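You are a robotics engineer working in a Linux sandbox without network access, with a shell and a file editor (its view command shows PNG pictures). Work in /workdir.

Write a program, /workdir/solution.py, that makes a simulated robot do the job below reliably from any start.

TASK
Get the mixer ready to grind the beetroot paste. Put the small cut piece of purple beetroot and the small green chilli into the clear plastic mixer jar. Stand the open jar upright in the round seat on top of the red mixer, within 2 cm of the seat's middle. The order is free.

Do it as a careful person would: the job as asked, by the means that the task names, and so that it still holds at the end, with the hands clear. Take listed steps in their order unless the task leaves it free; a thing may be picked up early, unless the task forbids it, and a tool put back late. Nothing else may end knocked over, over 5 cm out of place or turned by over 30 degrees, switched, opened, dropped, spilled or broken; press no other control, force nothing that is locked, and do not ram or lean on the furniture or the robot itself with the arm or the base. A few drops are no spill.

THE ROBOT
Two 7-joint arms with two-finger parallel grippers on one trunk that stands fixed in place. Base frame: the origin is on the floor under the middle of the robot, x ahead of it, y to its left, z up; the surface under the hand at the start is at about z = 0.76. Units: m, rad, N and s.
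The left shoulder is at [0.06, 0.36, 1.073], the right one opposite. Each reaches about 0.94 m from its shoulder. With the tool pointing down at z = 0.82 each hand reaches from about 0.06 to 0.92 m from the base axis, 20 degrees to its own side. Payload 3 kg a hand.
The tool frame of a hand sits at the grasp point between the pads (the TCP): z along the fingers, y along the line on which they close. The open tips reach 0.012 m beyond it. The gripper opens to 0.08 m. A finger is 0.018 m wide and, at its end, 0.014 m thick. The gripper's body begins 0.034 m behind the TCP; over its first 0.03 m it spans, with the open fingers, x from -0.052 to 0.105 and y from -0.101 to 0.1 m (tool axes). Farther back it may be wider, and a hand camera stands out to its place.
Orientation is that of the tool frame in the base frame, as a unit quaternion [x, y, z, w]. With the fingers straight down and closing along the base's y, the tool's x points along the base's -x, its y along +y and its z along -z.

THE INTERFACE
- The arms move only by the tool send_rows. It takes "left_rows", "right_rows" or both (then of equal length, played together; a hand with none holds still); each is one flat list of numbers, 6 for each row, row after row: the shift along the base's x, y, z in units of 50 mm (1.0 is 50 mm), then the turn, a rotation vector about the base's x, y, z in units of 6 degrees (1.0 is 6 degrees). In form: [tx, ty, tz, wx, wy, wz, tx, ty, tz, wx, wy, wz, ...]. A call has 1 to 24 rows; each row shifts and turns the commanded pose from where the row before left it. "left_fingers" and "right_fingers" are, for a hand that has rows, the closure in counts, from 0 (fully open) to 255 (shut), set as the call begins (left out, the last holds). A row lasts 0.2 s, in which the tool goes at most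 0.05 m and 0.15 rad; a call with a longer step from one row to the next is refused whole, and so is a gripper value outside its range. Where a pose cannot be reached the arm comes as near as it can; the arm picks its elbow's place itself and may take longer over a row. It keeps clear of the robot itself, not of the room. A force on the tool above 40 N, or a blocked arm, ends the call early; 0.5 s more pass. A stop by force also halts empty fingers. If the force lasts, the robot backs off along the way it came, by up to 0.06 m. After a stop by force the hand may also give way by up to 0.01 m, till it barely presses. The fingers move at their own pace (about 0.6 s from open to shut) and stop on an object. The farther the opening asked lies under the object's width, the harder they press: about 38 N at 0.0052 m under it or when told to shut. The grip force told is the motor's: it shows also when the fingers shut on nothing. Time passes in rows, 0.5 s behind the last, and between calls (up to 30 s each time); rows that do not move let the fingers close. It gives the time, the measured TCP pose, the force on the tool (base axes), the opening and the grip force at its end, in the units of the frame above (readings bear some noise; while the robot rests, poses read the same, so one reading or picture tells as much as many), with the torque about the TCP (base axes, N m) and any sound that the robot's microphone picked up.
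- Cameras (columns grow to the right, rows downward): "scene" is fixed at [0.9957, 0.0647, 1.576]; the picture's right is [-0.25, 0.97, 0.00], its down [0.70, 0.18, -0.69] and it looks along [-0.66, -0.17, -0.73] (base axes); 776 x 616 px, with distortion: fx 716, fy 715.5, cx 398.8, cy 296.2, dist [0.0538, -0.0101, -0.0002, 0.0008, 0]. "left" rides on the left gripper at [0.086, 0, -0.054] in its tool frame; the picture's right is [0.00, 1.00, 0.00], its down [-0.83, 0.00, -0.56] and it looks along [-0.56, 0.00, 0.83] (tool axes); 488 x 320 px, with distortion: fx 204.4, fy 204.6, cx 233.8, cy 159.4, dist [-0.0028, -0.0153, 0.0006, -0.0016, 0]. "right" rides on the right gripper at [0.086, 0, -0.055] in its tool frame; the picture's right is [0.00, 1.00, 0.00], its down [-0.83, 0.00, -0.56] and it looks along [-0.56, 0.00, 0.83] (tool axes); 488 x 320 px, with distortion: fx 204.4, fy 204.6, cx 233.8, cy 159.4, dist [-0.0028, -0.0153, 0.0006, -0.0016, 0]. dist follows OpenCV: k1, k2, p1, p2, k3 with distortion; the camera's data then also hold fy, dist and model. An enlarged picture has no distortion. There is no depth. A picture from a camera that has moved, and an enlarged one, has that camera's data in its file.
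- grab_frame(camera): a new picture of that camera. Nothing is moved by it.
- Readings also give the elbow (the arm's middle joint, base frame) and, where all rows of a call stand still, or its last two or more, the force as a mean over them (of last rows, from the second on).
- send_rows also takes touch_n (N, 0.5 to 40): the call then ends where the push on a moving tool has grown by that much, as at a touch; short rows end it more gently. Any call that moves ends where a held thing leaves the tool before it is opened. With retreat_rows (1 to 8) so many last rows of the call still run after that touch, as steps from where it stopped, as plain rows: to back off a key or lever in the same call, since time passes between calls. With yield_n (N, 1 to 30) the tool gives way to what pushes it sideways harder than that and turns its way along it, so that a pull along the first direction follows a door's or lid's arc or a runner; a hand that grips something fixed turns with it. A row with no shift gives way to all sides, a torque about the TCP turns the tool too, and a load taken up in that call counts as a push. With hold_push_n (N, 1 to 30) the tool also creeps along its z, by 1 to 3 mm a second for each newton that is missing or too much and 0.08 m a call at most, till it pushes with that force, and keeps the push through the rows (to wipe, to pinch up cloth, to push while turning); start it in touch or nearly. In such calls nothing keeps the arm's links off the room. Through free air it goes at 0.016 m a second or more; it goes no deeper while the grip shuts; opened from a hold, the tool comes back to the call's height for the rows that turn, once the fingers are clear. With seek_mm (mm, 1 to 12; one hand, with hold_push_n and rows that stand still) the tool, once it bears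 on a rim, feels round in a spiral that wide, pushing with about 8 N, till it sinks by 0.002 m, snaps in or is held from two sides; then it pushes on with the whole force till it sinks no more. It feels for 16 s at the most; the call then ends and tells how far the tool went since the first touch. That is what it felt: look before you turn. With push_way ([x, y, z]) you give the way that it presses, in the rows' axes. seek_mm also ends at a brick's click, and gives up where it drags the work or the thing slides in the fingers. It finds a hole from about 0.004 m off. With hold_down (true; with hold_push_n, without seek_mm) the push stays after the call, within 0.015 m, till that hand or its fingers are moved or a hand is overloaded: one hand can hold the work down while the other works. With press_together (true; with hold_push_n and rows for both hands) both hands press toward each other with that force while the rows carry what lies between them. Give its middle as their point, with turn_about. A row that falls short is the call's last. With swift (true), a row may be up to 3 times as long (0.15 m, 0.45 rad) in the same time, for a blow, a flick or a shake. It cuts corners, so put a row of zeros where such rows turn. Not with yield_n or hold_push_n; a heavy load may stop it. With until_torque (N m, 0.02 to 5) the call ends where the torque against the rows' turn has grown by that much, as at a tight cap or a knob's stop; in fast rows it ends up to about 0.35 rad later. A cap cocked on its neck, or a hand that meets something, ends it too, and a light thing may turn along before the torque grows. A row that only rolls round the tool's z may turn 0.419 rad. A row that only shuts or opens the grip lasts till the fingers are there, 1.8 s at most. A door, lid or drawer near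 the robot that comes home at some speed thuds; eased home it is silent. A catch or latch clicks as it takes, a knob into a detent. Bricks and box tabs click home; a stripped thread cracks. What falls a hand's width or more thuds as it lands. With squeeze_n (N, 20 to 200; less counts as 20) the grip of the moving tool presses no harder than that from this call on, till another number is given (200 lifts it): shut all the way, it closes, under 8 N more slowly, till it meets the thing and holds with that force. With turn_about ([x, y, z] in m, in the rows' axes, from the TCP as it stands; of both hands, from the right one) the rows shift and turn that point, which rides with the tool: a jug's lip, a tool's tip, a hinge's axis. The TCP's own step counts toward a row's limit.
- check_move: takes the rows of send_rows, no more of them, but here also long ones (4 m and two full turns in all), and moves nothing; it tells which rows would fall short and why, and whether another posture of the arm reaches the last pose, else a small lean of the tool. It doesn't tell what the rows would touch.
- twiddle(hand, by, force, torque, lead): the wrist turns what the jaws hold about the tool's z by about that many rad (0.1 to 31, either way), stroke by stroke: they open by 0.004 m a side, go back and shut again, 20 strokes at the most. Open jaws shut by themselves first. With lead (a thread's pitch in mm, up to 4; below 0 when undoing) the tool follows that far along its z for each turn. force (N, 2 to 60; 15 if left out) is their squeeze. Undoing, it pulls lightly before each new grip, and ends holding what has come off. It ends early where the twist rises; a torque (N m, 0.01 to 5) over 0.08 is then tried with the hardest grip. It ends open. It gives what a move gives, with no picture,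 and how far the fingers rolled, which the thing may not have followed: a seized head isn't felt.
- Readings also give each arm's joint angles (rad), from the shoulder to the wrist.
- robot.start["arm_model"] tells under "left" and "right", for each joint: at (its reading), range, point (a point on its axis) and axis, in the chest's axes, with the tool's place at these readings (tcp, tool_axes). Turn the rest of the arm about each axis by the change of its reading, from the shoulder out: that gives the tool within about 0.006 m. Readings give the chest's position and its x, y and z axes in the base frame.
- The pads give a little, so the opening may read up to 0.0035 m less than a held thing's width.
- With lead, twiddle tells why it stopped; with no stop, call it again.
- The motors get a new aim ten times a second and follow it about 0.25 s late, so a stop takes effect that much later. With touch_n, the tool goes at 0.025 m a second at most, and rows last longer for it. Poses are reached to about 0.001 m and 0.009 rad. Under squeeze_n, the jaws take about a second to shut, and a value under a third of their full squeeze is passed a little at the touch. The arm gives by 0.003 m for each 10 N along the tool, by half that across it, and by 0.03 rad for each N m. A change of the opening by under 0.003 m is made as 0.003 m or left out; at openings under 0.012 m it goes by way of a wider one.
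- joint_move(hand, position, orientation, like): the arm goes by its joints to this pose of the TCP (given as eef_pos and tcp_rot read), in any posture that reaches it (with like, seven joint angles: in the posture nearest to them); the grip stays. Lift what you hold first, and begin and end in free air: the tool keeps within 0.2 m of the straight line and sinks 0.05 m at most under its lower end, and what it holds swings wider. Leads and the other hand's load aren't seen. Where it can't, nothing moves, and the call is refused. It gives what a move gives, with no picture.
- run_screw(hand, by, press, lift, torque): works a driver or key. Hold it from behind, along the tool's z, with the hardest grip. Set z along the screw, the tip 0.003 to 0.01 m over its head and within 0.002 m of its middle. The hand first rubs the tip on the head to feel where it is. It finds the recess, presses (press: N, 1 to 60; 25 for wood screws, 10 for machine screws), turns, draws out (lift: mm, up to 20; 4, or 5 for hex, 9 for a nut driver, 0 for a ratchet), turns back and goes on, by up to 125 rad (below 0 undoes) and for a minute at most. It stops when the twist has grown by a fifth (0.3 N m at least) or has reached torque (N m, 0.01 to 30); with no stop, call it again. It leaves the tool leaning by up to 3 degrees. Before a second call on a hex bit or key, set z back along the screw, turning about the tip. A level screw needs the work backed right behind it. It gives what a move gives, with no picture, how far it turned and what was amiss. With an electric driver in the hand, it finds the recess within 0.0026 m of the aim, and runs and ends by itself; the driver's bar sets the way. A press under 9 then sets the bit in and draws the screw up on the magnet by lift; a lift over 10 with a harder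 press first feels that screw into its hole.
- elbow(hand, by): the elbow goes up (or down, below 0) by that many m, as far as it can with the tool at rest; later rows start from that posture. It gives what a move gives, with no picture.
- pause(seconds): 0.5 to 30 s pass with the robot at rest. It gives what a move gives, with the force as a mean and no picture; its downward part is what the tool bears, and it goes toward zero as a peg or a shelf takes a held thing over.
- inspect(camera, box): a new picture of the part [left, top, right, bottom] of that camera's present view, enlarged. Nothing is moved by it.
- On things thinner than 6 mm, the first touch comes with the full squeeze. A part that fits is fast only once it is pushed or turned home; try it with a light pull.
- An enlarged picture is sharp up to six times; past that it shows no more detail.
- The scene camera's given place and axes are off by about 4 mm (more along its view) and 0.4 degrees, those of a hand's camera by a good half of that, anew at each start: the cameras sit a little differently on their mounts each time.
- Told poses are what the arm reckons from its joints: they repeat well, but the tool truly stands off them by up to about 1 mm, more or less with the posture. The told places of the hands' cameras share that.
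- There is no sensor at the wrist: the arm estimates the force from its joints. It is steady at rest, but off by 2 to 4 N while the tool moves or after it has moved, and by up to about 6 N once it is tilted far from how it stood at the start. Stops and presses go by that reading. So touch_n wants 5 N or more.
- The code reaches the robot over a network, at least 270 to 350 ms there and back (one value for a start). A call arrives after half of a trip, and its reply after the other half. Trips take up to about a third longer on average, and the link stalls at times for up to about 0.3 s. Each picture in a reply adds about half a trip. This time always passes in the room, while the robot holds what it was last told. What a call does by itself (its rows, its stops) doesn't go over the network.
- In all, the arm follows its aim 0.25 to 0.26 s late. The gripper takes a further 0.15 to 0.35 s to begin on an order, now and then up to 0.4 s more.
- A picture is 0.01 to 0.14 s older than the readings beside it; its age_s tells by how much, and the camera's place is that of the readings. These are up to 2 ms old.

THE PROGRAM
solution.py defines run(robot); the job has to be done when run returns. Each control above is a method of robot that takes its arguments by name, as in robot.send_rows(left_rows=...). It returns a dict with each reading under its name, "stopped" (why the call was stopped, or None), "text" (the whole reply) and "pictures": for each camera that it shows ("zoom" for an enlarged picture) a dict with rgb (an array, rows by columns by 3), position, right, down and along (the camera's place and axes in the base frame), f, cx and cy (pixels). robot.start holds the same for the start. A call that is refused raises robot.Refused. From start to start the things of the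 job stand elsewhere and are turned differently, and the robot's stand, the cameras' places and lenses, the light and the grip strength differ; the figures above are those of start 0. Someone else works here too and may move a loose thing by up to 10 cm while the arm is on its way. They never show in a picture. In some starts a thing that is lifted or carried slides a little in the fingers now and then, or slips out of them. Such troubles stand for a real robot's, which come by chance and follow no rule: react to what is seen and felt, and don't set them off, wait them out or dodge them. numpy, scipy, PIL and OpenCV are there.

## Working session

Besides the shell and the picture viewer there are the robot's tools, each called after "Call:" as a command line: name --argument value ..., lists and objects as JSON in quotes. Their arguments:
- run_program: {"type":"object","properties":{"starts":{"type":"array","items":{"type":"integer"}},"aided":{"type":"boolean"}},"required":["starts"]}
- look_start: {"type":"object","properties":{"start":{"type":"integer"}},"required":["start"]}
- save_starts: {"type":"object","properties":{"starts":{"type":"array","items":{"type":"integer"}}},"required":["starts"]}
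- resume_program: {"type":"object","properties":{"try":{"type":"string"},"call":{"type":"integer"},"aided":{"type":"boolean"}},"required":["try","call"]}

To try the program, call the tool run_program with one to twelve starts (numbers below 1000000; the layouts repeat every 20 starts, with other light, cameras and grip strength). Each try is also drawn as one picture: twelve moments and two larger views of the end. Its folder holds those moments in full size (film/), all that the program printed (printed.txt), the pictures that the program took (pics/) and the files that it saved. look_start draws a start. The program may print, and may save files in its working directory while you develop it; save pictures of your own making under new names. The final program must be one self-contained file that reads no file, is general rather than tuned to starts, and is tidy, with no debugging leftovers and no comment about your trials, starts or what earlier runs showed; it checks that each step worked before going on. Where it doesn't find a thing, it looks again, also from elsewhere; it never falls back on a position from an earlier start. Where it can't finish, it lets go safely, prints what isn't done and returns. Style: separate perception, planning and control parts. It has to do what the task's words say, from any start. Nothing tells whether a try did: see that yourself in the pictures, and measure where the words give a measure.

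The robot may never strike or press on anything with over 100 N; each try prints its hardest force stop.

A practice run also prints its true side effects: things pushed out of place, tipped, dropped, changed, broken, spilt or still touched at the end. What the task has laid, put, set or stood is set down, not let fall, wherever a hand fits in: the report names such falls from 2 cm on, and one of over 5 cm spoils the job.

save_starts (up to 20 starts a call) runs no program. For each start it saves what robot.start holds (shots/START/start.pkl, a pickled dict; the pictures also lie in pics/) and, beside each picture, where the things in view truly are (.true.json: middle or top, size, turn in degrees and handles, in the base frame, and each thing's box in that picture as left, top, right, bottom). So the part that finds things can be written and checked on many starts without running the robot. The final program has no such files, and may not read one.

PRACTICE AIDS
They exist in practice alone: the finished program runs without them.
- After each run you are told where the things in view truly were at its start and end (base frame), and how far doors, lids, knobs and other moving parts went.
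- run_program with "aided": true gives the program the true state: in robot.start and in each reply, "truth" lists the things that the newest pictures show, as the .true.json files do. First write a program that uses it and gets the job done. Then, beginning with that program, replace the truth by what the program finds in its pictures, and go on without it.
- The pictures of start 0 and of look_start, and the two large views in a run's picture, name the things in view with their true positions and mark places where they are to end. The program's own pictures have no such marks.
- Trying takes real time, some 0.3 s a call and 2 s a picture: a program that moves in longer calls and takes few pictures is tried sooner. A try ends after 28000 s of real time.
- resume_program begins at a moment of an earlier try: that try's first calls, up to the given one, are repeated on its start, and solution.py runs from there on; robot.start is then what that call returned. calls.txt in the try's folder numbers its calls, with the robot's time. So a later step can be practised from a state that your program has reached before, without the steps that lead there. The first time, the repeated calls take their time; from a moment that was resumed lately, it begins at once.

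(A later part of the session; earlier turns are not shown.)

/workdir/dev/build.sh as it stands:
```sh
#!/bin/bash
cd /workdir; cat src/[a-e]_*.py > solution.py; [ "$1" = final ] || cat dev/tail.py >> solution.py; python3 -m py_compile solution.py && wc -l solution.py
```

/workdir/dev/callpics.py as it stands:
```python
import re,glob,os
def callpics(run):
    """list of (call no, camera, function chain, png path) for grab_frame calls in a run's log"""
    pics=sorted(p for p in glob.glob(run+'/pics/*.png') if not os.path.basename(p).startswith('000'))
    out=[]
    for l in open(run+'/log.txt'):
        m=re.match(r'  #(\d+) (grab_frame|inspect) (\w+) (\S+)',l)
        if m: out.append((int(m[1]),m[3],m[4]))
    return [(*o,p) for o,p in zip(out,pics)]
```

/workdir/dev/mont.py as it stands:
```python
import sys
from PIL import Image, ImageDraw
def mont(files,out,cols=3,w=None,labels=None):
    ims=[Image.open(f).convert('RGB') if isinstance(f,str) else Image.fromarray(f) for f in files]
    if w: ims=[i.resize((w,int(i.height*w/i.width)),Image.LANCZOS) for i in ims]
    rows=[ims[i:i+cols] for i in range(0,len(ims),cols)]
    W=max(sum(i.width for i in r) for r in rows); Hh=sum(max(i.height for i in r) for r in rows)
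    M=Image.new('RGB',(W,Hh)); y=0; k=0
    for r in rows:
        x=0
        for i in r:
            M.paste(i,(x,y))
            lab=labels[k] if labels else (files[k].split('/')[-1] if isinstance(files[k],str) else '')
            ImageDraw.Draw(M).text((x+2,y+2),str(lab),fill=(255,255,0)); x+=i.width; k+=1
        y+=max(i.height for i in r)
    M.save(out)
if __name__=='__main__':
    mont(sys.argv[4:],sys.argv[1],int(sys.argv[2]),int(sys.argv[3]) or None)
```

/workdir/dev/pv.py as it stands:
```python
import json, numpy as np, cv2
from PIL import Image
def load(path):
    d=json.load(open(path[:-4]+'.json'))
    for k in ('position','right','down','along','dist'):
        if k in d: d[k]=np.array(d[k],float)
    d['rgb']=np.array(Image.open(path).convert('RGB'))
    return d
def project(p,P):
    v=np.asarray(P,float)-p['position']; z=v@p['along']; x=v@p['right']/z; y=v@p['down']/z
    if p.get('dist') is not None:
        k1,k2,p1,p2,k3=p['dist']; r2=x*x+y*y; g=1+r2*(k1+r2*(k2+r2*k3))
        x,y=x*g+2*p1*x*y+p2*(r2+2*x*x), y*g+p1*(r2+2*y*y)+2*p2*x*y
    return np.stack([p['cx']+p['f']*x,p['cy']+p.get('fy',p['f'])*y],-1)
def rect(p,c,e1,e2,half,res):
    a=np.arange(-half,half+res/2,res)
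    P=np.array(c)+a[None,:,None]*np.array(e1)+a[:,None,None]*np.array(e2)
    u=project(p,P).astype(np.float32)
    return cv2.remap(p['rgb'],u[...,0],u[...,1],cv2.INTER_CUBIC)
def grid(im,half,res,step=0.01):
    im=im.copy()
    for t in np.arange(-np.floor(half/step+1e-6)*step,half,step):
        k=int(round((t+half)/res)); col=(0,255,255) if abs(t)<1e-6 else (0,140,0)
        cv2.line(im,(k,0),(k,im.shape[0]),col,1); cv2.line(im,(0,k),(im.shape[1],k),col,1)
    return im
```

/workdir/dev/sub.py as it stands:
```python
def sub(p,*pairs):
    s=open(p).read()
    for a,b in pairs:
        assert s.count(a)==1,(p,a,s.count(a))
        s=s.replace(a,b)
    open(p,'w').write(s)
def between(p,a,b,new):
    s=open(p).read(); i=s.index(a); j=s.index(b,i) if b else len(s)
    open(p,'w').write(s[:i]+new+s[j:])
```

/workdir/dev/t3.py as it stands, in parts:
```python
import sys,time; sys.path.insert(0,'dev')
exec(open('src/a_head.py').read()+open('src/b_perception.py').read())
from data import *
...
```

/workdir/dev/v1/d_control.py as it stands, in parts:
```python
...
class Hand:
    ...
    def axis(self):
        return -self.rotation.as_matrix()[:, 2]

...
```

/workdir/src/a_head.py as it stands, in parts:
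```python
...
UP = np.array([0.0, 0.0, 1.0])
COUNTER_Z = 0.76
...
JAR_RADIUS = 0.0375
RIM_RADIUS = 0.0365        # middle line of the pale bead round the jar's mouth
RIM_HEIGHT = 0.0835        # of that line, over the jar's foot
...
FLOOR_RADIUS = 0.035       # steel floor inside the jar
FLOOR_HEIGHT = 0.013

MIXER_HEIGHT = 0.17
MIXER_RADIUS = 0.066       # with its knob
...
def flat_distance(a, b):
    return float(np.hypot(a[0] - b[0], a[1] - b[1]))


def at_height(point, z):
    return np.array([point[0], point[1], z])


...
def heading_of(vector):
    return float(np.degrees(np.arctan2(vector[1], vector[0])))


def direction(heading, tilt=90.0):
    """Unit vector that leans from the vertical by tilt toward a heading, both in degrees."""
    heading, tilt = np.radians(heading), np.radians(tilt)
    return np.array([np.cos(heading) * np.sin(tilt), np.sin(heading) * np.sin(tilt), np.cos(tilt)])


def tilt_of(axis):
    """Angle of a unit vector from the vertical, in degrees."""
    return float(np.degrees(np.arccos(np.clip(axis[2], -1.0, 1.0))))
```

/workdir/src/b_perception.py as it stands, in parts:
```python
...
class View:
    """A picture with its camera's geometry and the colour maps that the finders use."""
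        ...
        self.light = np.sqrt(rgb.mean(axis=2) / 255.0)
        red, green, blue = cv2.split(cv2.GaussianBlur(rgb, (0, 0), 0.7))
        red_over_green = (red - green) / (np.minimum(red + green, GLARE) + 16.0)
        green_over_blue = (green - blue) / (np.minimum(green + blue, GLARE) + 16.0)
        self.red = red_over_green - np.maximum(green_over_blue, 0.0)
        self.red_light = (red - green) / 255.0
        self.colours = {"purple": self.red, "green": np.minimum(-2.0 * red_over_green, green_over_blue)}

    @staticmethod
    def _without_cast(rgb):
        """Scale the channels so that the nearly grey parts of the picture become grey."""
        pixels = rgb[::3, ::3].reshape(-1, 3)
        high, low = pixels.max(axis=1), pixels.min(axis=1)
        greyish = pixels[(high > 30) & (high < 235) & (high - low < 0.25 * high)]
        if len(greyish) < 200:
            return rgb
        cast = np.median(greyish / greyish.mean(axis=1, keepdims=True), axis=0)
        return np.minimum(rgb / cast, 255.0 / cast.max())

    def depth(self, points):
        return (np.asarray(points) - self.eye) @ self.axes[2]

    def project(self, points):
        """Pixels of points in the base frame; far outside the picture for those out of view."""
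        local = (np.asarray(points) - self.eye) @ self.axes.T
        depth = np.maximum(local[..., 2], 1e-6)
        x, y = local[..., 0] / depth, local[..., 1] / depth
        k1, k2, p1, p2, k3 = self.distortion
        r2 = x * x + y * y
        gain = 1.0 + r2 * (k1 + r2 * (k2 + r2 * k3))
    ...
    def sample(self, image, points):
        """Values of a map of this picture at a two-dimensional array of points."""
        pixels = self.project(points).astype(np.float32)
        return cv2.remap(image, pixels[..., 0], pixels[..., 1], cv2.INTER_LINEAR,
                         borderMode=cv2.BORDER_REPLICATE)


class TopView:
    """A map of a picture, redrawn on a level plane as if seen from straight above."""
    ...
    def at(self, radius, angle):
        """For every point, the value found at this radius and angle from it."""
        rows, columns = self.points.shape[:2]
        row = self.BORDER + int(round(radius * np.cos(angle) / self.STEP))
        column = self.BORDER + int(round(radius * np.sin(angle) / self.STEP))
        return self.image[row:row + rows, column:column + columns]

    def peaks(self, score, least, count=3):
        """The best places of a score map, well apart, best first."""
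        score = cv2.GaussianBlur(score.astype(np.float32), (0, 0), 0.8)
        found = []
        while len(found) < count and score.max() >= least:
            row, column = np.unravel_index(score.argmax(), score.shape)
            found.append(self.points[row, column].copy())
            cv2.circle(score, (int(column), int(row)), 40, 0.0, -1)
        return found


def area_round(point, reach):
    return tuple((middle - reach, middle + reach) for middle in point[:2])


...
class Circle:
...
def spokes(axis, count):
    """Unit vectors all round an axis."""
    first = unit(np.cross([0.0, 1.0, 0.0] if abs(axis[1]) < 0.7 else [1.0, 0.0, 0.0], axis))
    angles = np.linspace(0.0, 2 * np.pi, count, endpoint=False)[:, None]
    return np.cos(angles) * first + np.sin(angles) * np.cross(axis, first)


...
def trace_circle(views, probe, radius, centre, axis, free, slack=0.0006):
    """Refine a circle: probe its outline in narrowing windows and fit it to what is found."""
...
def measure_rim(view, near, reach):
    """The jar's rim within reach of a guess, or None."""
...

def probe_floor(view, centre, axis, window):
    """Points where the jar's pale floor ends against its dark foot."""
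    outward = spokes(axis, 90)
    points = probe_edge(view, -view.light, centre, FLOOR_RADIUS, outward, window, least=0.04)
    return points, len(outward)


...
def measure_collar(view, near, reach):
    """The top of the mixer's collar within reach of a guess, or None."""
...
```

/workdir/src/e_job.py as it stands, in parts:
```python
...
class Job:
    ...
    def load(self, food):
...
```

Call:
run_program --starts '[2,5,8]' --aided true

```text
start 2: the program ran to its end; ended at 510 s after 232 calls; force stops 0; side effects: none; picture: runs/012_start2/film.png
truly, at the start (base frame, m): beetroot piece middle [0.68, 0.1, 0.772], turned 90.0 degrees; mixer jar middle [0.463, -0.049, 0.802], turned 177.0 degrees; green chilli middle [0.682, 0.061, 0.768], turned 93.0 degrees; mixer seat top [0.614, -0.321, 0.91], turned -84.0 degrees; mixer drive coupling middle [0.614, -0.321, 0.907], turned to 0.0 degrees (shut 0.0, open 360.0); mini mixer middle [0.614, -0.321, 0.845], turned -84.0 degrees; mixer plug middle [0.455, -0.34, 0.794], turned 90.0 degrees; mixer knob middle [0.672, -0.315, 0.839], turned to 0.0 degrees (shut 0.0, open 60.0); banana leaf middle [0.809, 0.353, 0.95], its own corners [[0.87, 0.252, 0.954], [0.852, 0.464, 0.955], [0.748, 0.455, 0.959], [0.766, 0.242, 0.958]], 100% lying open; big burner knob middle [0.66, 0.353, 0.843], turned to 0.0 degrees (shut 0.0, open 160.0); mixer jar lid middle [0.5, 0.2, 0.781], turned 90.0 degrees; canister lid middle [0.71, -0.2, 0.832], turned 90.0 degrees; mixer cord middle [0.609, -0.264, 0.771]; white plate middle [0.835, 0.353, 0.944], turned 90.0 degrees; batter tub middle [0.5, 0.4, 0.813], turned 90.0 degrees; steel spoon middle [0.884, 0.279, 0.953], turned 92.0 degrees
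truly, at the end (base frame, m): beetroot piece middle [0.68, 0.1, 0.772], turned 90.0 degrees; mixer jar middle [0.47, -0.048, 0.802], turned 173.0 degrees; green chilli middle [0.682, 0.061, 0.768], turned 93.0 degrees; mixer seat top [0.614, -0.321, 0.91], turned -84.0 degrees; mixer rotor middle [0.47, -0.048, 0.776], turned to 0.1 degrees (shut 0.0, open 360.0); batter tub middle [0.5, 0.4, 0.813], turned 90.0 degrees; mixer drive coupling middle [0.614, -0.321, 0.907], turned to 0.0 degrees (shut 0.0, open 360.0); mixer jar lid middle [0.5, 0.2, 0.781], turned 90.0 degrees; mixer plug middle [0.455, -0.34, 0.794], turned 90.0 degrees; canister lid middle [0.71, -0.2, 0.832], turned 90.0 degrees; idli dish middle [0.695, -0.075, 0.778], turned 90.0 degrees; mini mixer middle [0.614, -0.321, 0.845], turned -84.0 degrees; mixer cord middle [0.609, -0.264, 0.771]; big burner knob middle [0.66, 0.353, 0.843], turned to 0.0 degrees (shut 0.0, open 160.0); small steel plate middle [0.68, 0.07, 0.769], turned 90.0 degrees; steel canister middle [0.71, -0.2, 0.797], turned 90.0 degrees
truly, parts that move: mixer drive coupling turns from 0 (shut) to 360 (open) degrees: 0 at the start, 0 to 0 on the way, 0 at the end; mixer knob turns from 0 (shut) to 60 (open) degrees: 0 at the start, 0 to 0 on the way, 0 at the end; big burner knob turns from 0 (shut) to 160 (open) degrees: 0 at the start, 0 to 0 on the way, 0 at the end; mixer rotor turns from 0 (shut) to 360 (open) degrees: 0 at the start, 0 to 0.1 on the way, 0.1 at the end

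start 5: the program ran to its end; ended at 44 s after 20 calls; force stops 0; side effects: none; picture: runs/012_start5/film.png
truly, at the start (base frame, m): beetroot piece middle [0.63, 0.15, 0.772], turned 90.0 degrees; mixer jar middle [0.445, 0.118, 0.802], turned -108.0 degrees; green chilli middle [0.632, 0.11, 0.768], turned 93.0 degrees; mixer seat top [0.566, -0.275, 0.91], turned -173.0 degrees; banana leaf middle [0.759, 0.403, 0.95], its own corners [[0.821, 0.301, 0.954], [0.802, 0.514, 0.955], [0.698, 0.505, 0.959], [0.716, 0.292, 0.958]], 100% lying open; mixer drive coupling middle [0.566, -0.275, 0.907], turned to 0.0 degrees (shut 0.0, open 360.0); big burner knob middle [0.61, 0.403, 0.843], turned to 0.0 degrees (shut 0.0, open 160.0); white plate middle [0.785, 0.403, 0.944], turned 90.0 degrees; steel spoon middle [0.834, 0.328, 0.953], turned 92.0 degrees; mini mixer middle [0.566, -0.275, 0.845], turned -173.0 degrees; batter tub middle [0.45, 0.45, 0.813], turned 90.0 degrees; canister lid middle [0.66, -0.15, 0.832], turned 90.0 degrees; mixer jar lid middle [0.45, 0.25, 0.781], turned 90.0 degrees; mixer cord middle [0.501, -0.322, 0.809]; beetroot idli middle [0.814, 0.574, 0.91]; steel canister middle [0.66, -0.15, 0.797], turned 90.0 degrees
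truly, at the end (base frame, m): beetroot piece middle [0.63, 0.15, 0.772], turned 90.0 degrees; mixer jar middle [0.433, 0.117, 0.802], turned -118.0 degrees; green chilli middle [0.632, 0.11, 0.768], turned 93.0 degrees; mixer seat top [0.566, -0.275, 0.91], turned -173.0 degrees; mixer rotor middle [0.433, 0.117, 0.776], turned to -0.0 degrees (shut 0.0, open 360.0); mixer jar lid middle [0.45, 0.25, 0.781], turned 90.0 degrees; small steel plate middle [0.63, 0.12, 0.769], turned 90.0 degrees; batter tub middle [0.45, 0.45, 0.813], turned 90.0 degrees; big burner knob middle [0.61, 0.403, 0.843], turned to 0.0 degrees (shut 0.0, open 160.0); idli dish middle [0.645, -0.025, 0.778], turned 90.0 degrees; banana leaf middle [0.759, 0.403, 0.95], its own corners [[0.821, 0.301, 0.954], [0.802, 0.514, 0.955], [0.698, 0.505, 0.959], [0.716, 0.292, 0.958]], 100% lying open; canister lid middle [0.66, -0.15, 0.832], turned 90.0 degrees; white plate middle [0.785, 0.403, 0.944], turned 90.0 degrees; steel canister middle [0.66, -0.15, 0.797], turned 90.0 degrees; mixer drive coupling middle [0.566, -0.275, 0.907], turned to 0.0 degrees (shut 0.0, open 360.0)
truly, parts that move: mixer drive coupling turns from 0 (shut) to 360 (open) degrees: 0 at the start, 0 to 0 on the way, 0 at the end; big burner knob turns from 0 (shut) to 160 (open) degrees: 0 at the start, 0 to 0 on the way, 0 at the end; mixer rotor turns from 0 (shut) to 360 (open) degrees: 0 at the start, 0 to 0 on the way, -0 at the end

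start 8: the program ran to its end; ended at 184 s after 86 calls; force stops 0; side effects: mixer jar tipped; mixer jar was dropped, not set down; mixer jar was let fall 74 cm into its place; picture: runs/012_start8/film.png
truly, at the start (base frame, m): beetroot piece middle [0.68, 0.1, 0.772], turned 90.0 degrees; mixer jar middle [0.423, 0.013, 0.802], turned 140.0 degrees; green chilli middle [0.682, 0.061, 0.768], turned 93.0 degrees; mixer seat top [0.748, -0.334, 0.91], turned 79.0 degrees; banana leaf middle [0.809, 0.353, 0.95], its own corners [[0.87, 0.252, 0.954], [0.852, 0.464, 0.955], [0.748, 0.455, 0.959], [0.766, 0.242, 0.958]], 100% lying open; white plate middle [0.835, 0.353, 0.944], turned 90.0 degrees; mixer drive coupling middle [0.748, -0.334, 0.907], turned to 0.0 degrees (shut 0.0, open 360.0); steel spoon middle [0.884, 0.279, 0.953], turned 92.0 degrees; big burner knob middle [0.66, 0.353, 0.843], turned to 0.0 degrees (shut 0.0, open 160.0); mixer safety pin middle [0.771, -0.338, 0.909], slid to -0.0 (shut 0.0, open 0.004); mixer knob middle [0.692, -0.322, 0.839], turned to 0.0 degrees (shut 0.0, open 60.0); canister lid middle [0.71, -0.2, 0.832], turned 90.0 degrees; mixer plug middle [0.455, -0.34, 0.794], turned 90.0 degrees; mixer jar lid middle [0.5, 0.2, 0.781], turned 90.0 degrees; mini mixer middle [0.748, -0.334, 0.845], turned 79.0 degrees; mixer cord middle [0.583, -0.279, 0.769]
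truly, at the end (base frame, m): beetroot piece middle [0.68, 0.1, 0.772], turned 90.0 degrees; mixer jar middle [0.356, 0.158, 0.043], turned 165.0 degrees; green chilli middle [0.682, 0.061, 0.768], turned 93.0 degrees; mixer seat top [0.748, -0.334, 0.91], turned 79.0 degrees; batter tub middle [0.5, 0.4, 0.813], turned 90.0 degrees; mixer plug middle [0.455, -0.34, 0.794], turned 90.0 degrees; big burner knob middle [0.66, 0.353, 0.843], turned to 0.0 degrees (shut 0.0, open 160.0); mixer jar lid middle [0.5, 0.2, 0.781], turned 90.0 degrees; mixer cord middle [0.583, -0.279, 0.769]; canister lid middle [0.71, -0.2, 0.832], turned 90.0 degrees; idli dish middle [0.695, -0.075, 0.778], turned 90.0 degrees; banana leaf middle [0.809, 0.353, 0.95], its own corners [[0.87, 0.252, 0.954], [0.852, 0.464, 0.955], [0.748, 0.455, 0.959], [0.766, 0.242, 0.958]], 100% lying open; steel canister middle [0.71, -0.2, 0.797], turned 90.0 degrees; small steel plate middle [0.68, 0.07, 0.769], turned 90.0 degrees
truly, parts that move: mixer drive coupling turns from 0 (shut) to 360 (open) degrees: 0 at the start, 0 to 0 on the way, 0 at the end; big burner knob turns from 0 (shut) to 160 (open) degrees: 0 at the start, 0 to 0 on the way, 0 at the end; mixer safety pin slides from 0 (shut) to 4 (open) mm: -0 at the start, -0 to -0 on the way, -0 at the end; mixer knob turns from 0 (shut) to 60 (open) degrees: 0 at the start, 0 to 0 on the way, 0 at the end; mixer rotor turns from 0 (shut) to 360 (open) degrees: 0 at the start, 0 to 0 on the way, 0 at the end
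```

```bash
cd /workdir && for d in runs/012_*; do echo == $d; grep -E "^RES|Error" $d/log.txt; done
```

```text
== runs/012_start2
RES lean -172 45 8
RES laid 0 (array([0.521, 0.024, 0.798]), 66) ([0.525, 0.037, 0.798], 90)
RES fit True [-0.0007  0.001  -0.0006] [0.42 0.91 0.  ] [0.39 0.92 0.  ] 0.95
RES stood ([0.467, -0.048, 0.802], 0) [ 0.463 -0.048  0.843]
RES lean -172 45 8
RES laid 1 (array([ 0.528, -0.023,  0.798]), 176) ([0.517, -0.023, 0.798], 90)
RES fit True [ 0.0004 -0.     -0.0003] [-1.    0.07  0.  ] [-1.    0.07 -0.01] 0.99
RES stood ([0.466, -0.049, 0.802], 0) [ 0.463 -0.048  0.843]
RES lean -173 45 7
RES laid 2 (array([ 0.431, -0.057,  0.798]), 143) ([0.418, -0.046, 0.798], 90)
RES fit True [ 0.0007  0.0005 -0.0003] [-0.8   0.61  0.  ] [-0.79  0.61 -0.  ] 0.99
RES stood ([0.466, -0.05, 0.802], 0) [ 0.463 -0.048  0.843]
RES lean -173 58 187
RES laid 3 (array([ 0.394, -0.014,  0.798]), -85) ([0.393, -0.024, 0.798], 90)
RES fit True [ 0.001  -0.0005 -0.0006] [ 0.08 -1.    0.  ] [ 0.09 -1.   -0.  ] 0.96
RES stood ([0.47, -0.048, 0.802], 0) [ 0.463 -0.048  0.843]
== runs/012_start5
RES lean -159 45 21
RES trouble it slipped out of the fingers
== runs/012_start8
RES lean -164 45 16
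RES laid 0 (array([ 0.479, -0.007,  0.798]), -96) ([0.48, -0.021, 0.798], 90)
RES fit True [ 0.0002 -0.0004 -0.0011] [-0.11 -0.99  0.  ] [-0.09 -1.    0.  ] 0.99
RES stood ([0.428, 0.013, 0.802], 0) [0.422 0.013 0.843]
RES lean -165 45 15
RES laid 1 (array([0.373, 0.063, 0.798]), -38) ([0.356, 0.158, 0.043], 90)
```

```bash
cd /workdir && tail -22 runs/012_start8/log.txt | cut -c1-200; python3 - <<'E'
import sys,pickle; sys.path.insert(0,'dev')
from mont import mont
D=pickle.load(open('runs/012_start2/drops.pkl','rb'))
mont([d['pics'][k][0]['rgb'] for d in D[:3] for k in (0,3,4)],'out/lying1.png',3,None,labels=['']*9)
E
```

```text
  #66 t142 r [0.3871, 0.0027, 1.0395] o0.08 F[-0.7, -1.0, 0.6] _lay/_close_on_fallen_jar/move  
  #67 t145 r [0.387, 0.0023, 0.9113] o0.08 F[0.4, -0.4, 0.9] _lay/_close_on_fallen_jar/move  
  #68 t147 r [0.3877, 0.002, 0.8703] o0.08 F[-1.1, -0.9, 1.3] _lay/_close_on_fallen_jar/lower  
  #69 t152 r [0.4212, 0.0125, 0.8366] o0.08 F[-0.6, 0.5, 1.9] _lay/_close_on_fallen_jar/lower  
  #70 t153 r [0.4212, 0.0124, 0.8366] o0.0745 F[0.5, 1.4, 1.0] _lay/_close_on_fallen_jar/grip  
  #71 t154 r [0.4212, 0.0125, 0.8366] o0.0745 F[0.3, 1.6, 1.0] _lay/_close_on_fallen_jar/grip  
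  #72 t156 r [0.4212, 0.0125, 0.8864] o0.0745 F[-1.2, 0.9, -1.5] _run/_lay/move  
  #73 t158 r [0.4212, 0.0119, 0.9498] o0.0745 F[-0.6, 0.3, -0.9] _lay/rise/move  
  #74 t161 r [0.3996, 0.044, 0.9495] o0.0745 F[1.2, 3.7, -1.9] _lay/travel/move  
  #75 t164 r [0.3991, 0.0434, 0.8454] o0.0745 F[1.1, 1.4, -0.5] _run/_lay/move  
  #76 t167 r [0.3989, 0.0433, 0.8113] o0.0745 F[-0.2, 1.8, 0.6] _run/_lay/lower stopped in row 15 (right hand): the force on the tool changed by as much as was asked; the 
  #77 t169 r [0.399, 0.0433, 0.8113] o0.08 F[0.1, 1.5, 0.6] _run/_lay/set_opening  ['heard: thud, thud']
  #78 t172 r [0.4263, 0.0221, 0.8604] o0.08 F[0.1, 0.1, 1.9] _lay/back_off/move  
  #79 t174 r [0.4262, 0.0217, 1.0401] o0.08 F[-0.2, 0.7, 0.7] _lay/rise/move  
  #80 pause  _run_module_as_main/_run_code/_run 
  #81 t180 r [0.3632, 0.1036, 1.0404] o0.08 F[1.5, 1.1, 0.7] _run/travel/move  
  #82 grab_frame right _run_module_as_main/_run_code/_run 
  #83 t182 r [0.3622, -0.0765, 1.0395] o0.08 F[0.4, 1.2, 0.9] _run/travel/move  
  #84 grab_frame right _run_module_as_main/_run_code/_run 
  #85 grab_frame scene _run_code/_run/_truth 
  #86 grab_frame right _run_code/_run/_truth 
RES laid 1 (array([0.373, 0.063, 0.798]), -38) ([0.356, 0.158, 0.043], 90)
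```

View /workdir/out/lying1.png

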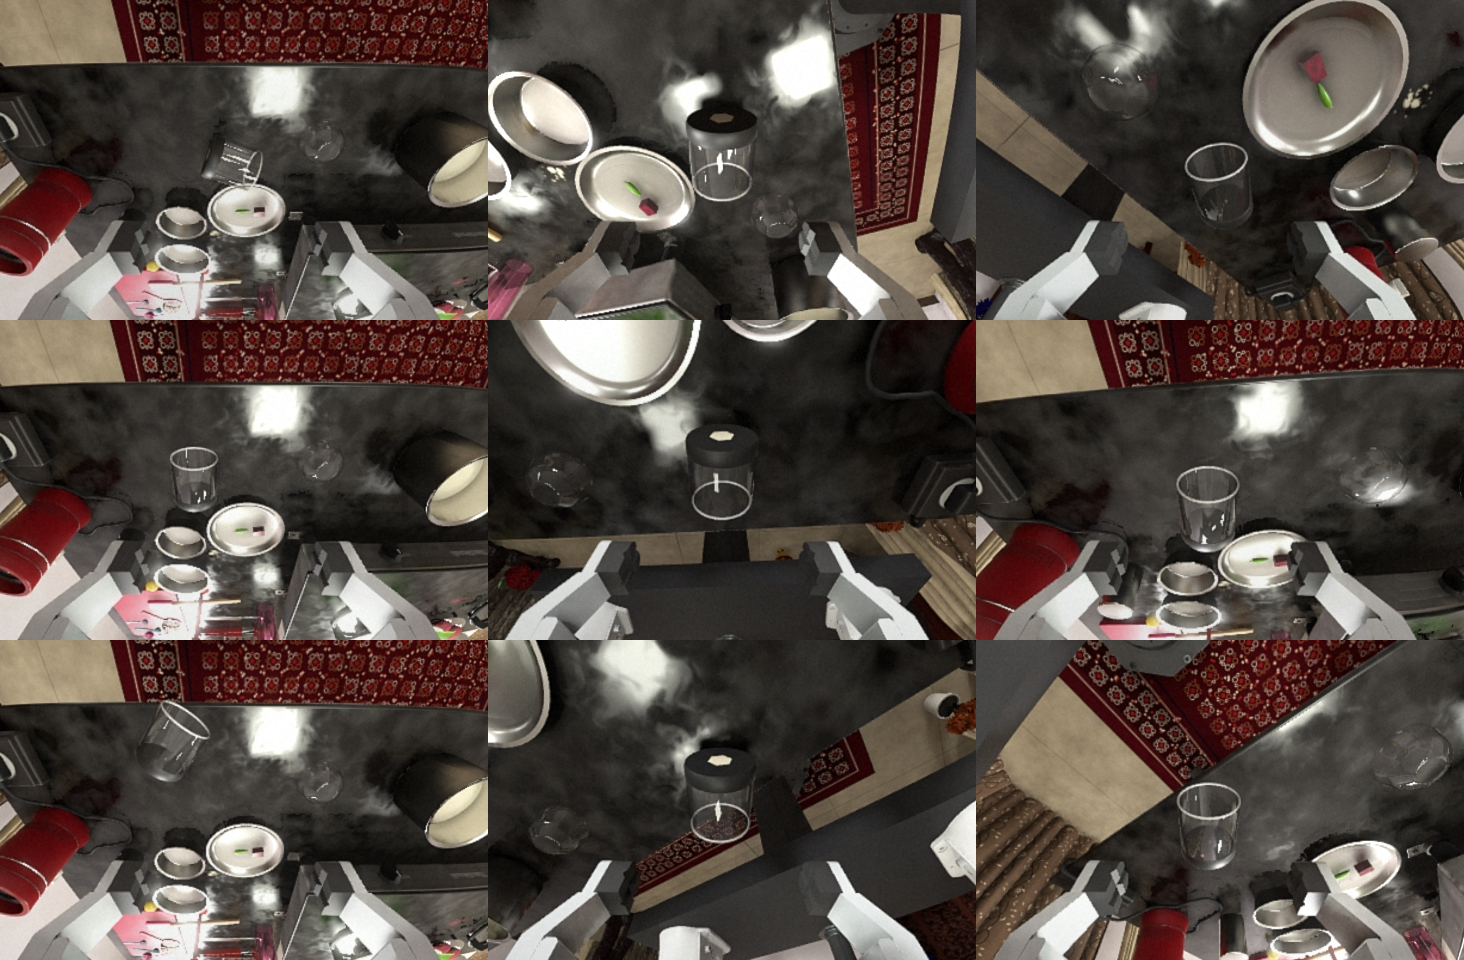

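```bash
cd /workdir && python3 - <<'E'
import sys; sys.path.insert(0,'dev')
from sub import *
sub('src/a_head.py',("FLOOR_HEIGHT = 0.013\n","FLOOR_HEIGHT = 0.013\nCOUPLING_RADIUS = 0.01     # pale drive coupling in the middle of the jar's dark underside\n"))
sub('src/b_perception.py',('''def probe_floor(view''','''def spot_lying_rims(views, area):
    """Rims that all views show standing on edge on the counter; which way they open is not told."""
    angles = np.linspace(-np.pi / 2, np.pi / 2, 17)
    levels = COUNTER_Z + JAR_RADIUS + RIM_RADIUS * np.sin(angles)
    headings = np.arange(0.0, 180.0, 7.5)
    scores = np.inf
    for view in views:
        thin = np.minimum(cv2.morphologyEx(view.light, cv2.MORPH_TOPHAT, np.ones((5, 5))) / 0.1, 1.0)
        thin = cv2.GaussianBlur(thin, (0, 0), 0.8) - cv2.GaussianBlur(thin, (0, 0), 5.0)
        tops = [TopView(view, np.minimum(thin / 0.3, 1.0), z, area) for z in levels]
        rings = [np.mean([top.at(RIM_RADIUS * np.cos(angle), np.radians(heading + side))
                          for top, angle in zip(tops, angles) for side in (-90.0, 90.0)], axis=0)
                 for heading in headings]
        scores = np.minimum(scores, [cv2.dilate(ring, np.ones((5, 5))) for ring in rings])
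    middle = tops[len(tops) // 2]
    return [Circle(middle.points[index], direction(headings[scores[:, index[0], index[1]].argmax()]), scores.max(axis=0)[index])
            for index in middle.peak_indices(scores.max(axis=0), least=0.1)]


def coupling_contrast(view, rim):
    """How much paler the middle of the jar's underside shows than the rest, if it lies behind this rim."""
    foot = rim.centre - RIM_HEIGHT * rim.axis
    if (view.eye - foot) @ rim.axis > -0.02:
        return 0.0
    radii = COUPLING_RADIUS * np.array([0.0, 0.5, 2.0, 2.5])
    light = view.sample(view.light, foot + radii[:, None, None] * spokes(rim.axis, 16))
    return float(np.median(light[:2]) - np.percentile(light[2:], 85))


def measure_lying_rim(views, guess):
    """The rim of a lying jar, seen from both its ends, with its axis toward the mouth; or None."""
    starts = [guess.centre + along * guess.axis + up * UP for up in (0.0, 0.008, 0.016) for along in (0.0, -0.007, 0.007)]
    rim = max((trace_circle(views, probe_rim, RIM_RADIUS, start, guess.axis, free=5) for start in starts),
              key=lambda fit: fit.support)
    contrasts = [max(coupling_contrast(view, replace(rim, axis=sign * rim.axis)) for view in views) for sign in (1, -1)]
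    if rim.support < 0.4 or max(contrasts) < 0.05:
        return None
    return rim if contrasts[0] > contrasts[1] else replace(rim, axis=-rim.axis)


def probe_floor(view'''),
('''    def peaks(self, score, least, count=3):
        """The best places of a score map, well apart, best first."""
        score = cv2.GaussianBlur(score.astype(np.float32), (0, 0), 0.8)
        found = []
        while len(found) < count and score.max() >= least:
            row, column = np.unravel_index(score.argmax(), score.shape)
            found.append(self.points[row, column].copy())
            cv2.circle(score, (int(column), int(row)), 40, 0.0, -1)
        return found
''','''    @staticmethod
    def peak_indices(score, least, count=3):
        """Rows and columns of the highest peaks of a score map, well apart, best first."""
        score = cv2.GaussianBlur(score.astype(np.float32), (0, 0), 0.8)
        found = []
        while len(found) < count and score.max() >= least:
            row, column = np.unravel_index(score.argmax(), score.shape)
            found.append((row, column))
            cv2.circle(score, (int(column), int(row)), 40, 0.0, -1)
        return found

    def peaks(self, score, least):
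        return [self.points[index].copy() for index in self.peak_indices(score, least)]
'''))
E
dev/build.sh final
cat > dev/t10.py <<'E'
import sys,pickle,glob,time; sys.path[:0]=['.','dev']
import numpy as np, solution as S
from pv import load
cases=[]
for f in sorted(glob.glob('runs/*/drops.pkl')):
    for d in pickle.load(open(f,'rb')): cases.append((f.split('/')[1],d))
L=lambda n:(load(f'runs/006_start13/pics/{n}.png'),np.zeros(3))
cases.append(('006',dict(pics=[L('345_right'),L('351_right')],centre=np.array([0.33,0.163,0.7975]),axis=np.array([0,1.,0]))))
for name,d in cases:
    V=[S.View(*p) for p in d['pics']]; t=time.time()
    g=S.spot_lying_rims(V[:2],S.area_round(d['centre']+(0.05,-0.03,0),0.16))
    print(name,np.round(d['centre'],3),round(S.heading_of(d['axis'])),'|',[(round(1000*S.flat_distance(x.centre,d['centre'])),round((S.heading_of(x.axis)-S.heading_of(d['axis'])+90)%180-90),round(float(x.support),2)) for x in g],round(time.time()-t,1))
    if len(V)>3:
        for x in g[:2]:
            r=S.measure_lying_rim(V[3:],x)
            print('      ',r and (np.round(1000*(r.centre-d['centre']),1),round(float(r.axis@d['axis']),3),round(r.support,2),[round(max(S.coupling_contrast(v,S.replace(r,axis=s*r.axis)) for v in V[3:]),2) for s in (1,-1)]),end='')
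        print()
E
python3 dev/t10.py
```

```text
1332 solution.py
009_start10 [0.721 0.116 0.802] 27 | [(97, 71, 0.52), (80, 86, 0.44), (107, 48, 0.41)] 1.1
       None       None
010_start0 [0.357 0.012 0.797] -159 | [(210, 77, 0.4), (218, 54, 0.39), (179, 62, 0.33)] 0.9
       None       None
010_start0 [0.375 0.045 0.799] 39 | [(204, 51, 0.44), (171, -32, 0.42), (206, 58, 0.4)] 0.8
       None       None
010_start0 [0.299 0.044 0.799] 113 | [(234, 75, 0.38), (177, -30, 0.23), (209, -30, 0.21)] 1.0
       None       None
012_start2 [0.541 0.075 0.797] 67 | [(0, 1, 0.7), (196, 38, 0.36), (200, 31, 0.31)] 0.8
       (array([ 0., -0.,  0.]), 1.0, 0.95, [0.27, 0.0])       None
012_start2 [ 0.477 -0.02   0.798] 176 | [(1, -3, 0.95), (195, -71, 0.32), (219, -11, 0.32)] 0.8
       (array([0., 0., 0.]), 1.0, 0.99, [0.5, 0.0])       None
012_start2 [ 0.386 -0.021  0.798] 142 | [(1, 0, 0.57), (61, 38, 0.55), (111, 38, 0.52)] 0.8
       (array([-0., -0.,  0.]), 1.0, 0.99, [0.54, 0.0])       None
012_start2 [ 0.397 -0.065  0.797] -85 | [(150, 85, 0.49), (83, 85, 0.47), (121, 62, 0.39)] 0.8
       None       None
012_start8 [ 0.475 -0.062  0.797] -95 | [(2, -2, 0.83), (189, -17, 0.45), (199, -47, 0.34)] 0.8
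       (array([-0.,  0., -0.]), 1.0, 0.99, [0.4, 0.0])       None
006 [0.33  0.163 0.798] 90 | [(7, 8, 0.87), (132, -90, 0.49), (71, -90, 0.49)] 0.8
```

```bash
cd /workdir && python3 - <<'E'
import sys,pickle; sys.path[:0]=['.','dev']
import numpy as np, cv2, solution as S
from mont import mont
D=pickle.load(open('runs/012_start2/drops.pkl','rb'))
ims=[]
for d in D[2:4]:
    for k in (0,1):
        ims.append(d['pics'][k][0]['rgb'])
    p=d['pics'][2][0]; v=S.View(p); u=v.project(d['centre']).astype(int)
    ims.append(cv2.resize(p['rgb'][max(u[1]-80,0):u[1]+80,u[0]-122:u[0]+122],None,fx=2,fy=2))
mont(ims,'out/lying2.png',3,None,labels=['']*9)
E
```

```text
(no output)
```

View /workdir/out/lying2.png

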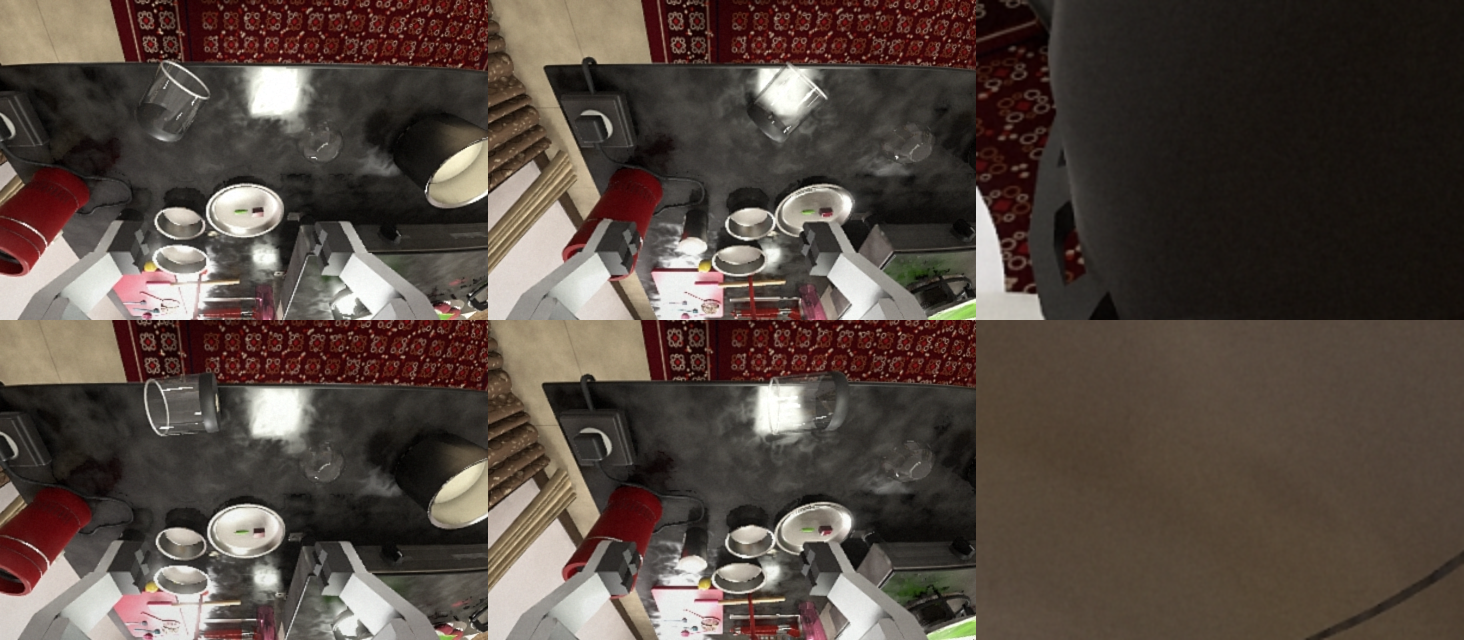

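```bash
cd /workdir && cat > dev/t11.py <<'E'
import sys,glob,re; sys.path[:0]=['.','dev']
import numpy as np, solution as S
from pv import load
from callpics import callpics
res=[]
for run in sorted(glob.glob('runs/00[78]_*'))+['runs/009_start1']:
    cp=callpics(run); out=[]
    for n,cam,fn,png in cp:
        if cam=='scene' or not ('_hover' in fn or '_look_into' in fn or 'calibrate' in fn): continue
        v=S.View(load(png)); tcp=v.eye+0.1*v.axes[2]
        for z in (S.RIM_ON_COUNTER,0.9935):
            if v.eye[2]-z<0.05: continue
            r=S.measure_rim(v,S.at_height(tcp,z),0.06)
            if r:
                r5=S.trace_circle([v],S.probe_rim,S.RIM_RADIUS,r.centre,S.UP,5)
                out.append((S.tilt_of(r5.axis),r.support,r5.support,v.eye[2]-z)); break
    out=np.array(out); res.append(out)
    v=S.View(load([c for c in cp if c[1]!='scene'][-1][3])); col=S.measure_collar(v,S.at_height(r.centre,0.93),0.05) if r else None
    print(run[5:],len(out),'tilt max',np.round(np.sort(out[:,0])[-3:],1),'med',round(np.median(out[:,0]),1),'minsup',np.round(out[:,1:3].min(0),2),'collar',col and (np.round(1000*(col.centre-r.centre)[:2],1),round(col.support,2)))
print(np.round(res[-1],2))
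E
python3 dev/t11.py
```

```text
007_start12 16 tilt max [0.3 0.4 0.9] med 0.2 minsup [0.64 0.64] collar None
007_start13 16 tilt max [0.5 0.9 4. ] med 0.3 minsup [0.66 0.66] collar (array([-2.4,  1.9]), 0.59)
007_start14 16 tilt max [0.4 0.4 0.7] med 0.3 minsup [0.67 0.67] collar (array([-1.9, -0.3]), 0.67)
007_start15 21 tilt max [0.6 0.7 0.8] med 0.4 minsup [0.68 0.68] collar None
007_start16 16 tilt max [0.8 0.8 1.2] med 0.4 minsup [0.67 0.67] collar None
007_start17 17 tilt max [0.4 0.4 0.7] med 0.3 minsup [0.69 0.7 ] collar None
007_start18 16 tilt max [0.4 0.6 0.6] med 0.2 minsup [0.7  0.71] collar None
007_start19 17 tilt max [0.4 0.4 0.9] med 0.2 minsup [0.69 0.69] collar None
008_start20 17 tilt max [0.4 0.5 0.5] med 0.3 minsup [0.63 0.62] collar (array([-0.9, -1.7]), 0.55)
008_start21 16 tilt max [0.4 0.4 0.5] med 0.3 minsup [0.69 0.69] collar (array([-0.3, -0.2]), 0.56)
008_start22 16 tilt max [0.4 0.5 0.5] med 0.3 minsup [0.63 0.63] collar (array([-0.8,  0.6]), 0.55)
008_start23 16 tilt max [0.4 0.4 0.5] med 0.2 minsup [0.7 0.7] collar (array([-0.7, -0.5]), 0.59)
008_start24 16 tilt max [0.2 0.3 0.5] med 0.1 minsup [0.6 0.6] collar None
008_start25 16 tilt max [0.6 0.7 0.7] med 0.4 minsup [0.7 0.7] collar None
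008_start26 20 tilt max [0.6 0.7 0.7] med 0.3 minsup [0.63 0.63] collar None
008_start27 15 tilt max [0.4 0.4 0.7] med 0.2 minsup [0.66 0.66] collar None
008_start28 16 tilt max [0.3 0.4 0.9] med 0.2 minsup [0.68 0.68] collar None
008_start29 17 tilt max [0.5 0.5 0.9] med 0.2 minsup [0.64 0.66] collar None
008_start30 16 tilt max [0.4 0.5 0.8] med 0.2 minsup [0.68 0.67] collar None
008_start31 18 tilt max [0.5 0.5 0.7] med 0.3 minsup [0.64 0.64] collar (array([-0.4,  0.4]), 0.58)
009_start1 5 tilt max [0.2 0.4 1.4] med 0.2 minsup [0.74 0.76] collar None
[[0.39 0.74 0.76 0.14]
 [0.17 0.91 0.91 0.14]
 [0.15 0.91 0.91 0.14]
 [0.1  1.   1.   0.07]
 [1.35 0.81 0.82 0.15]]
```

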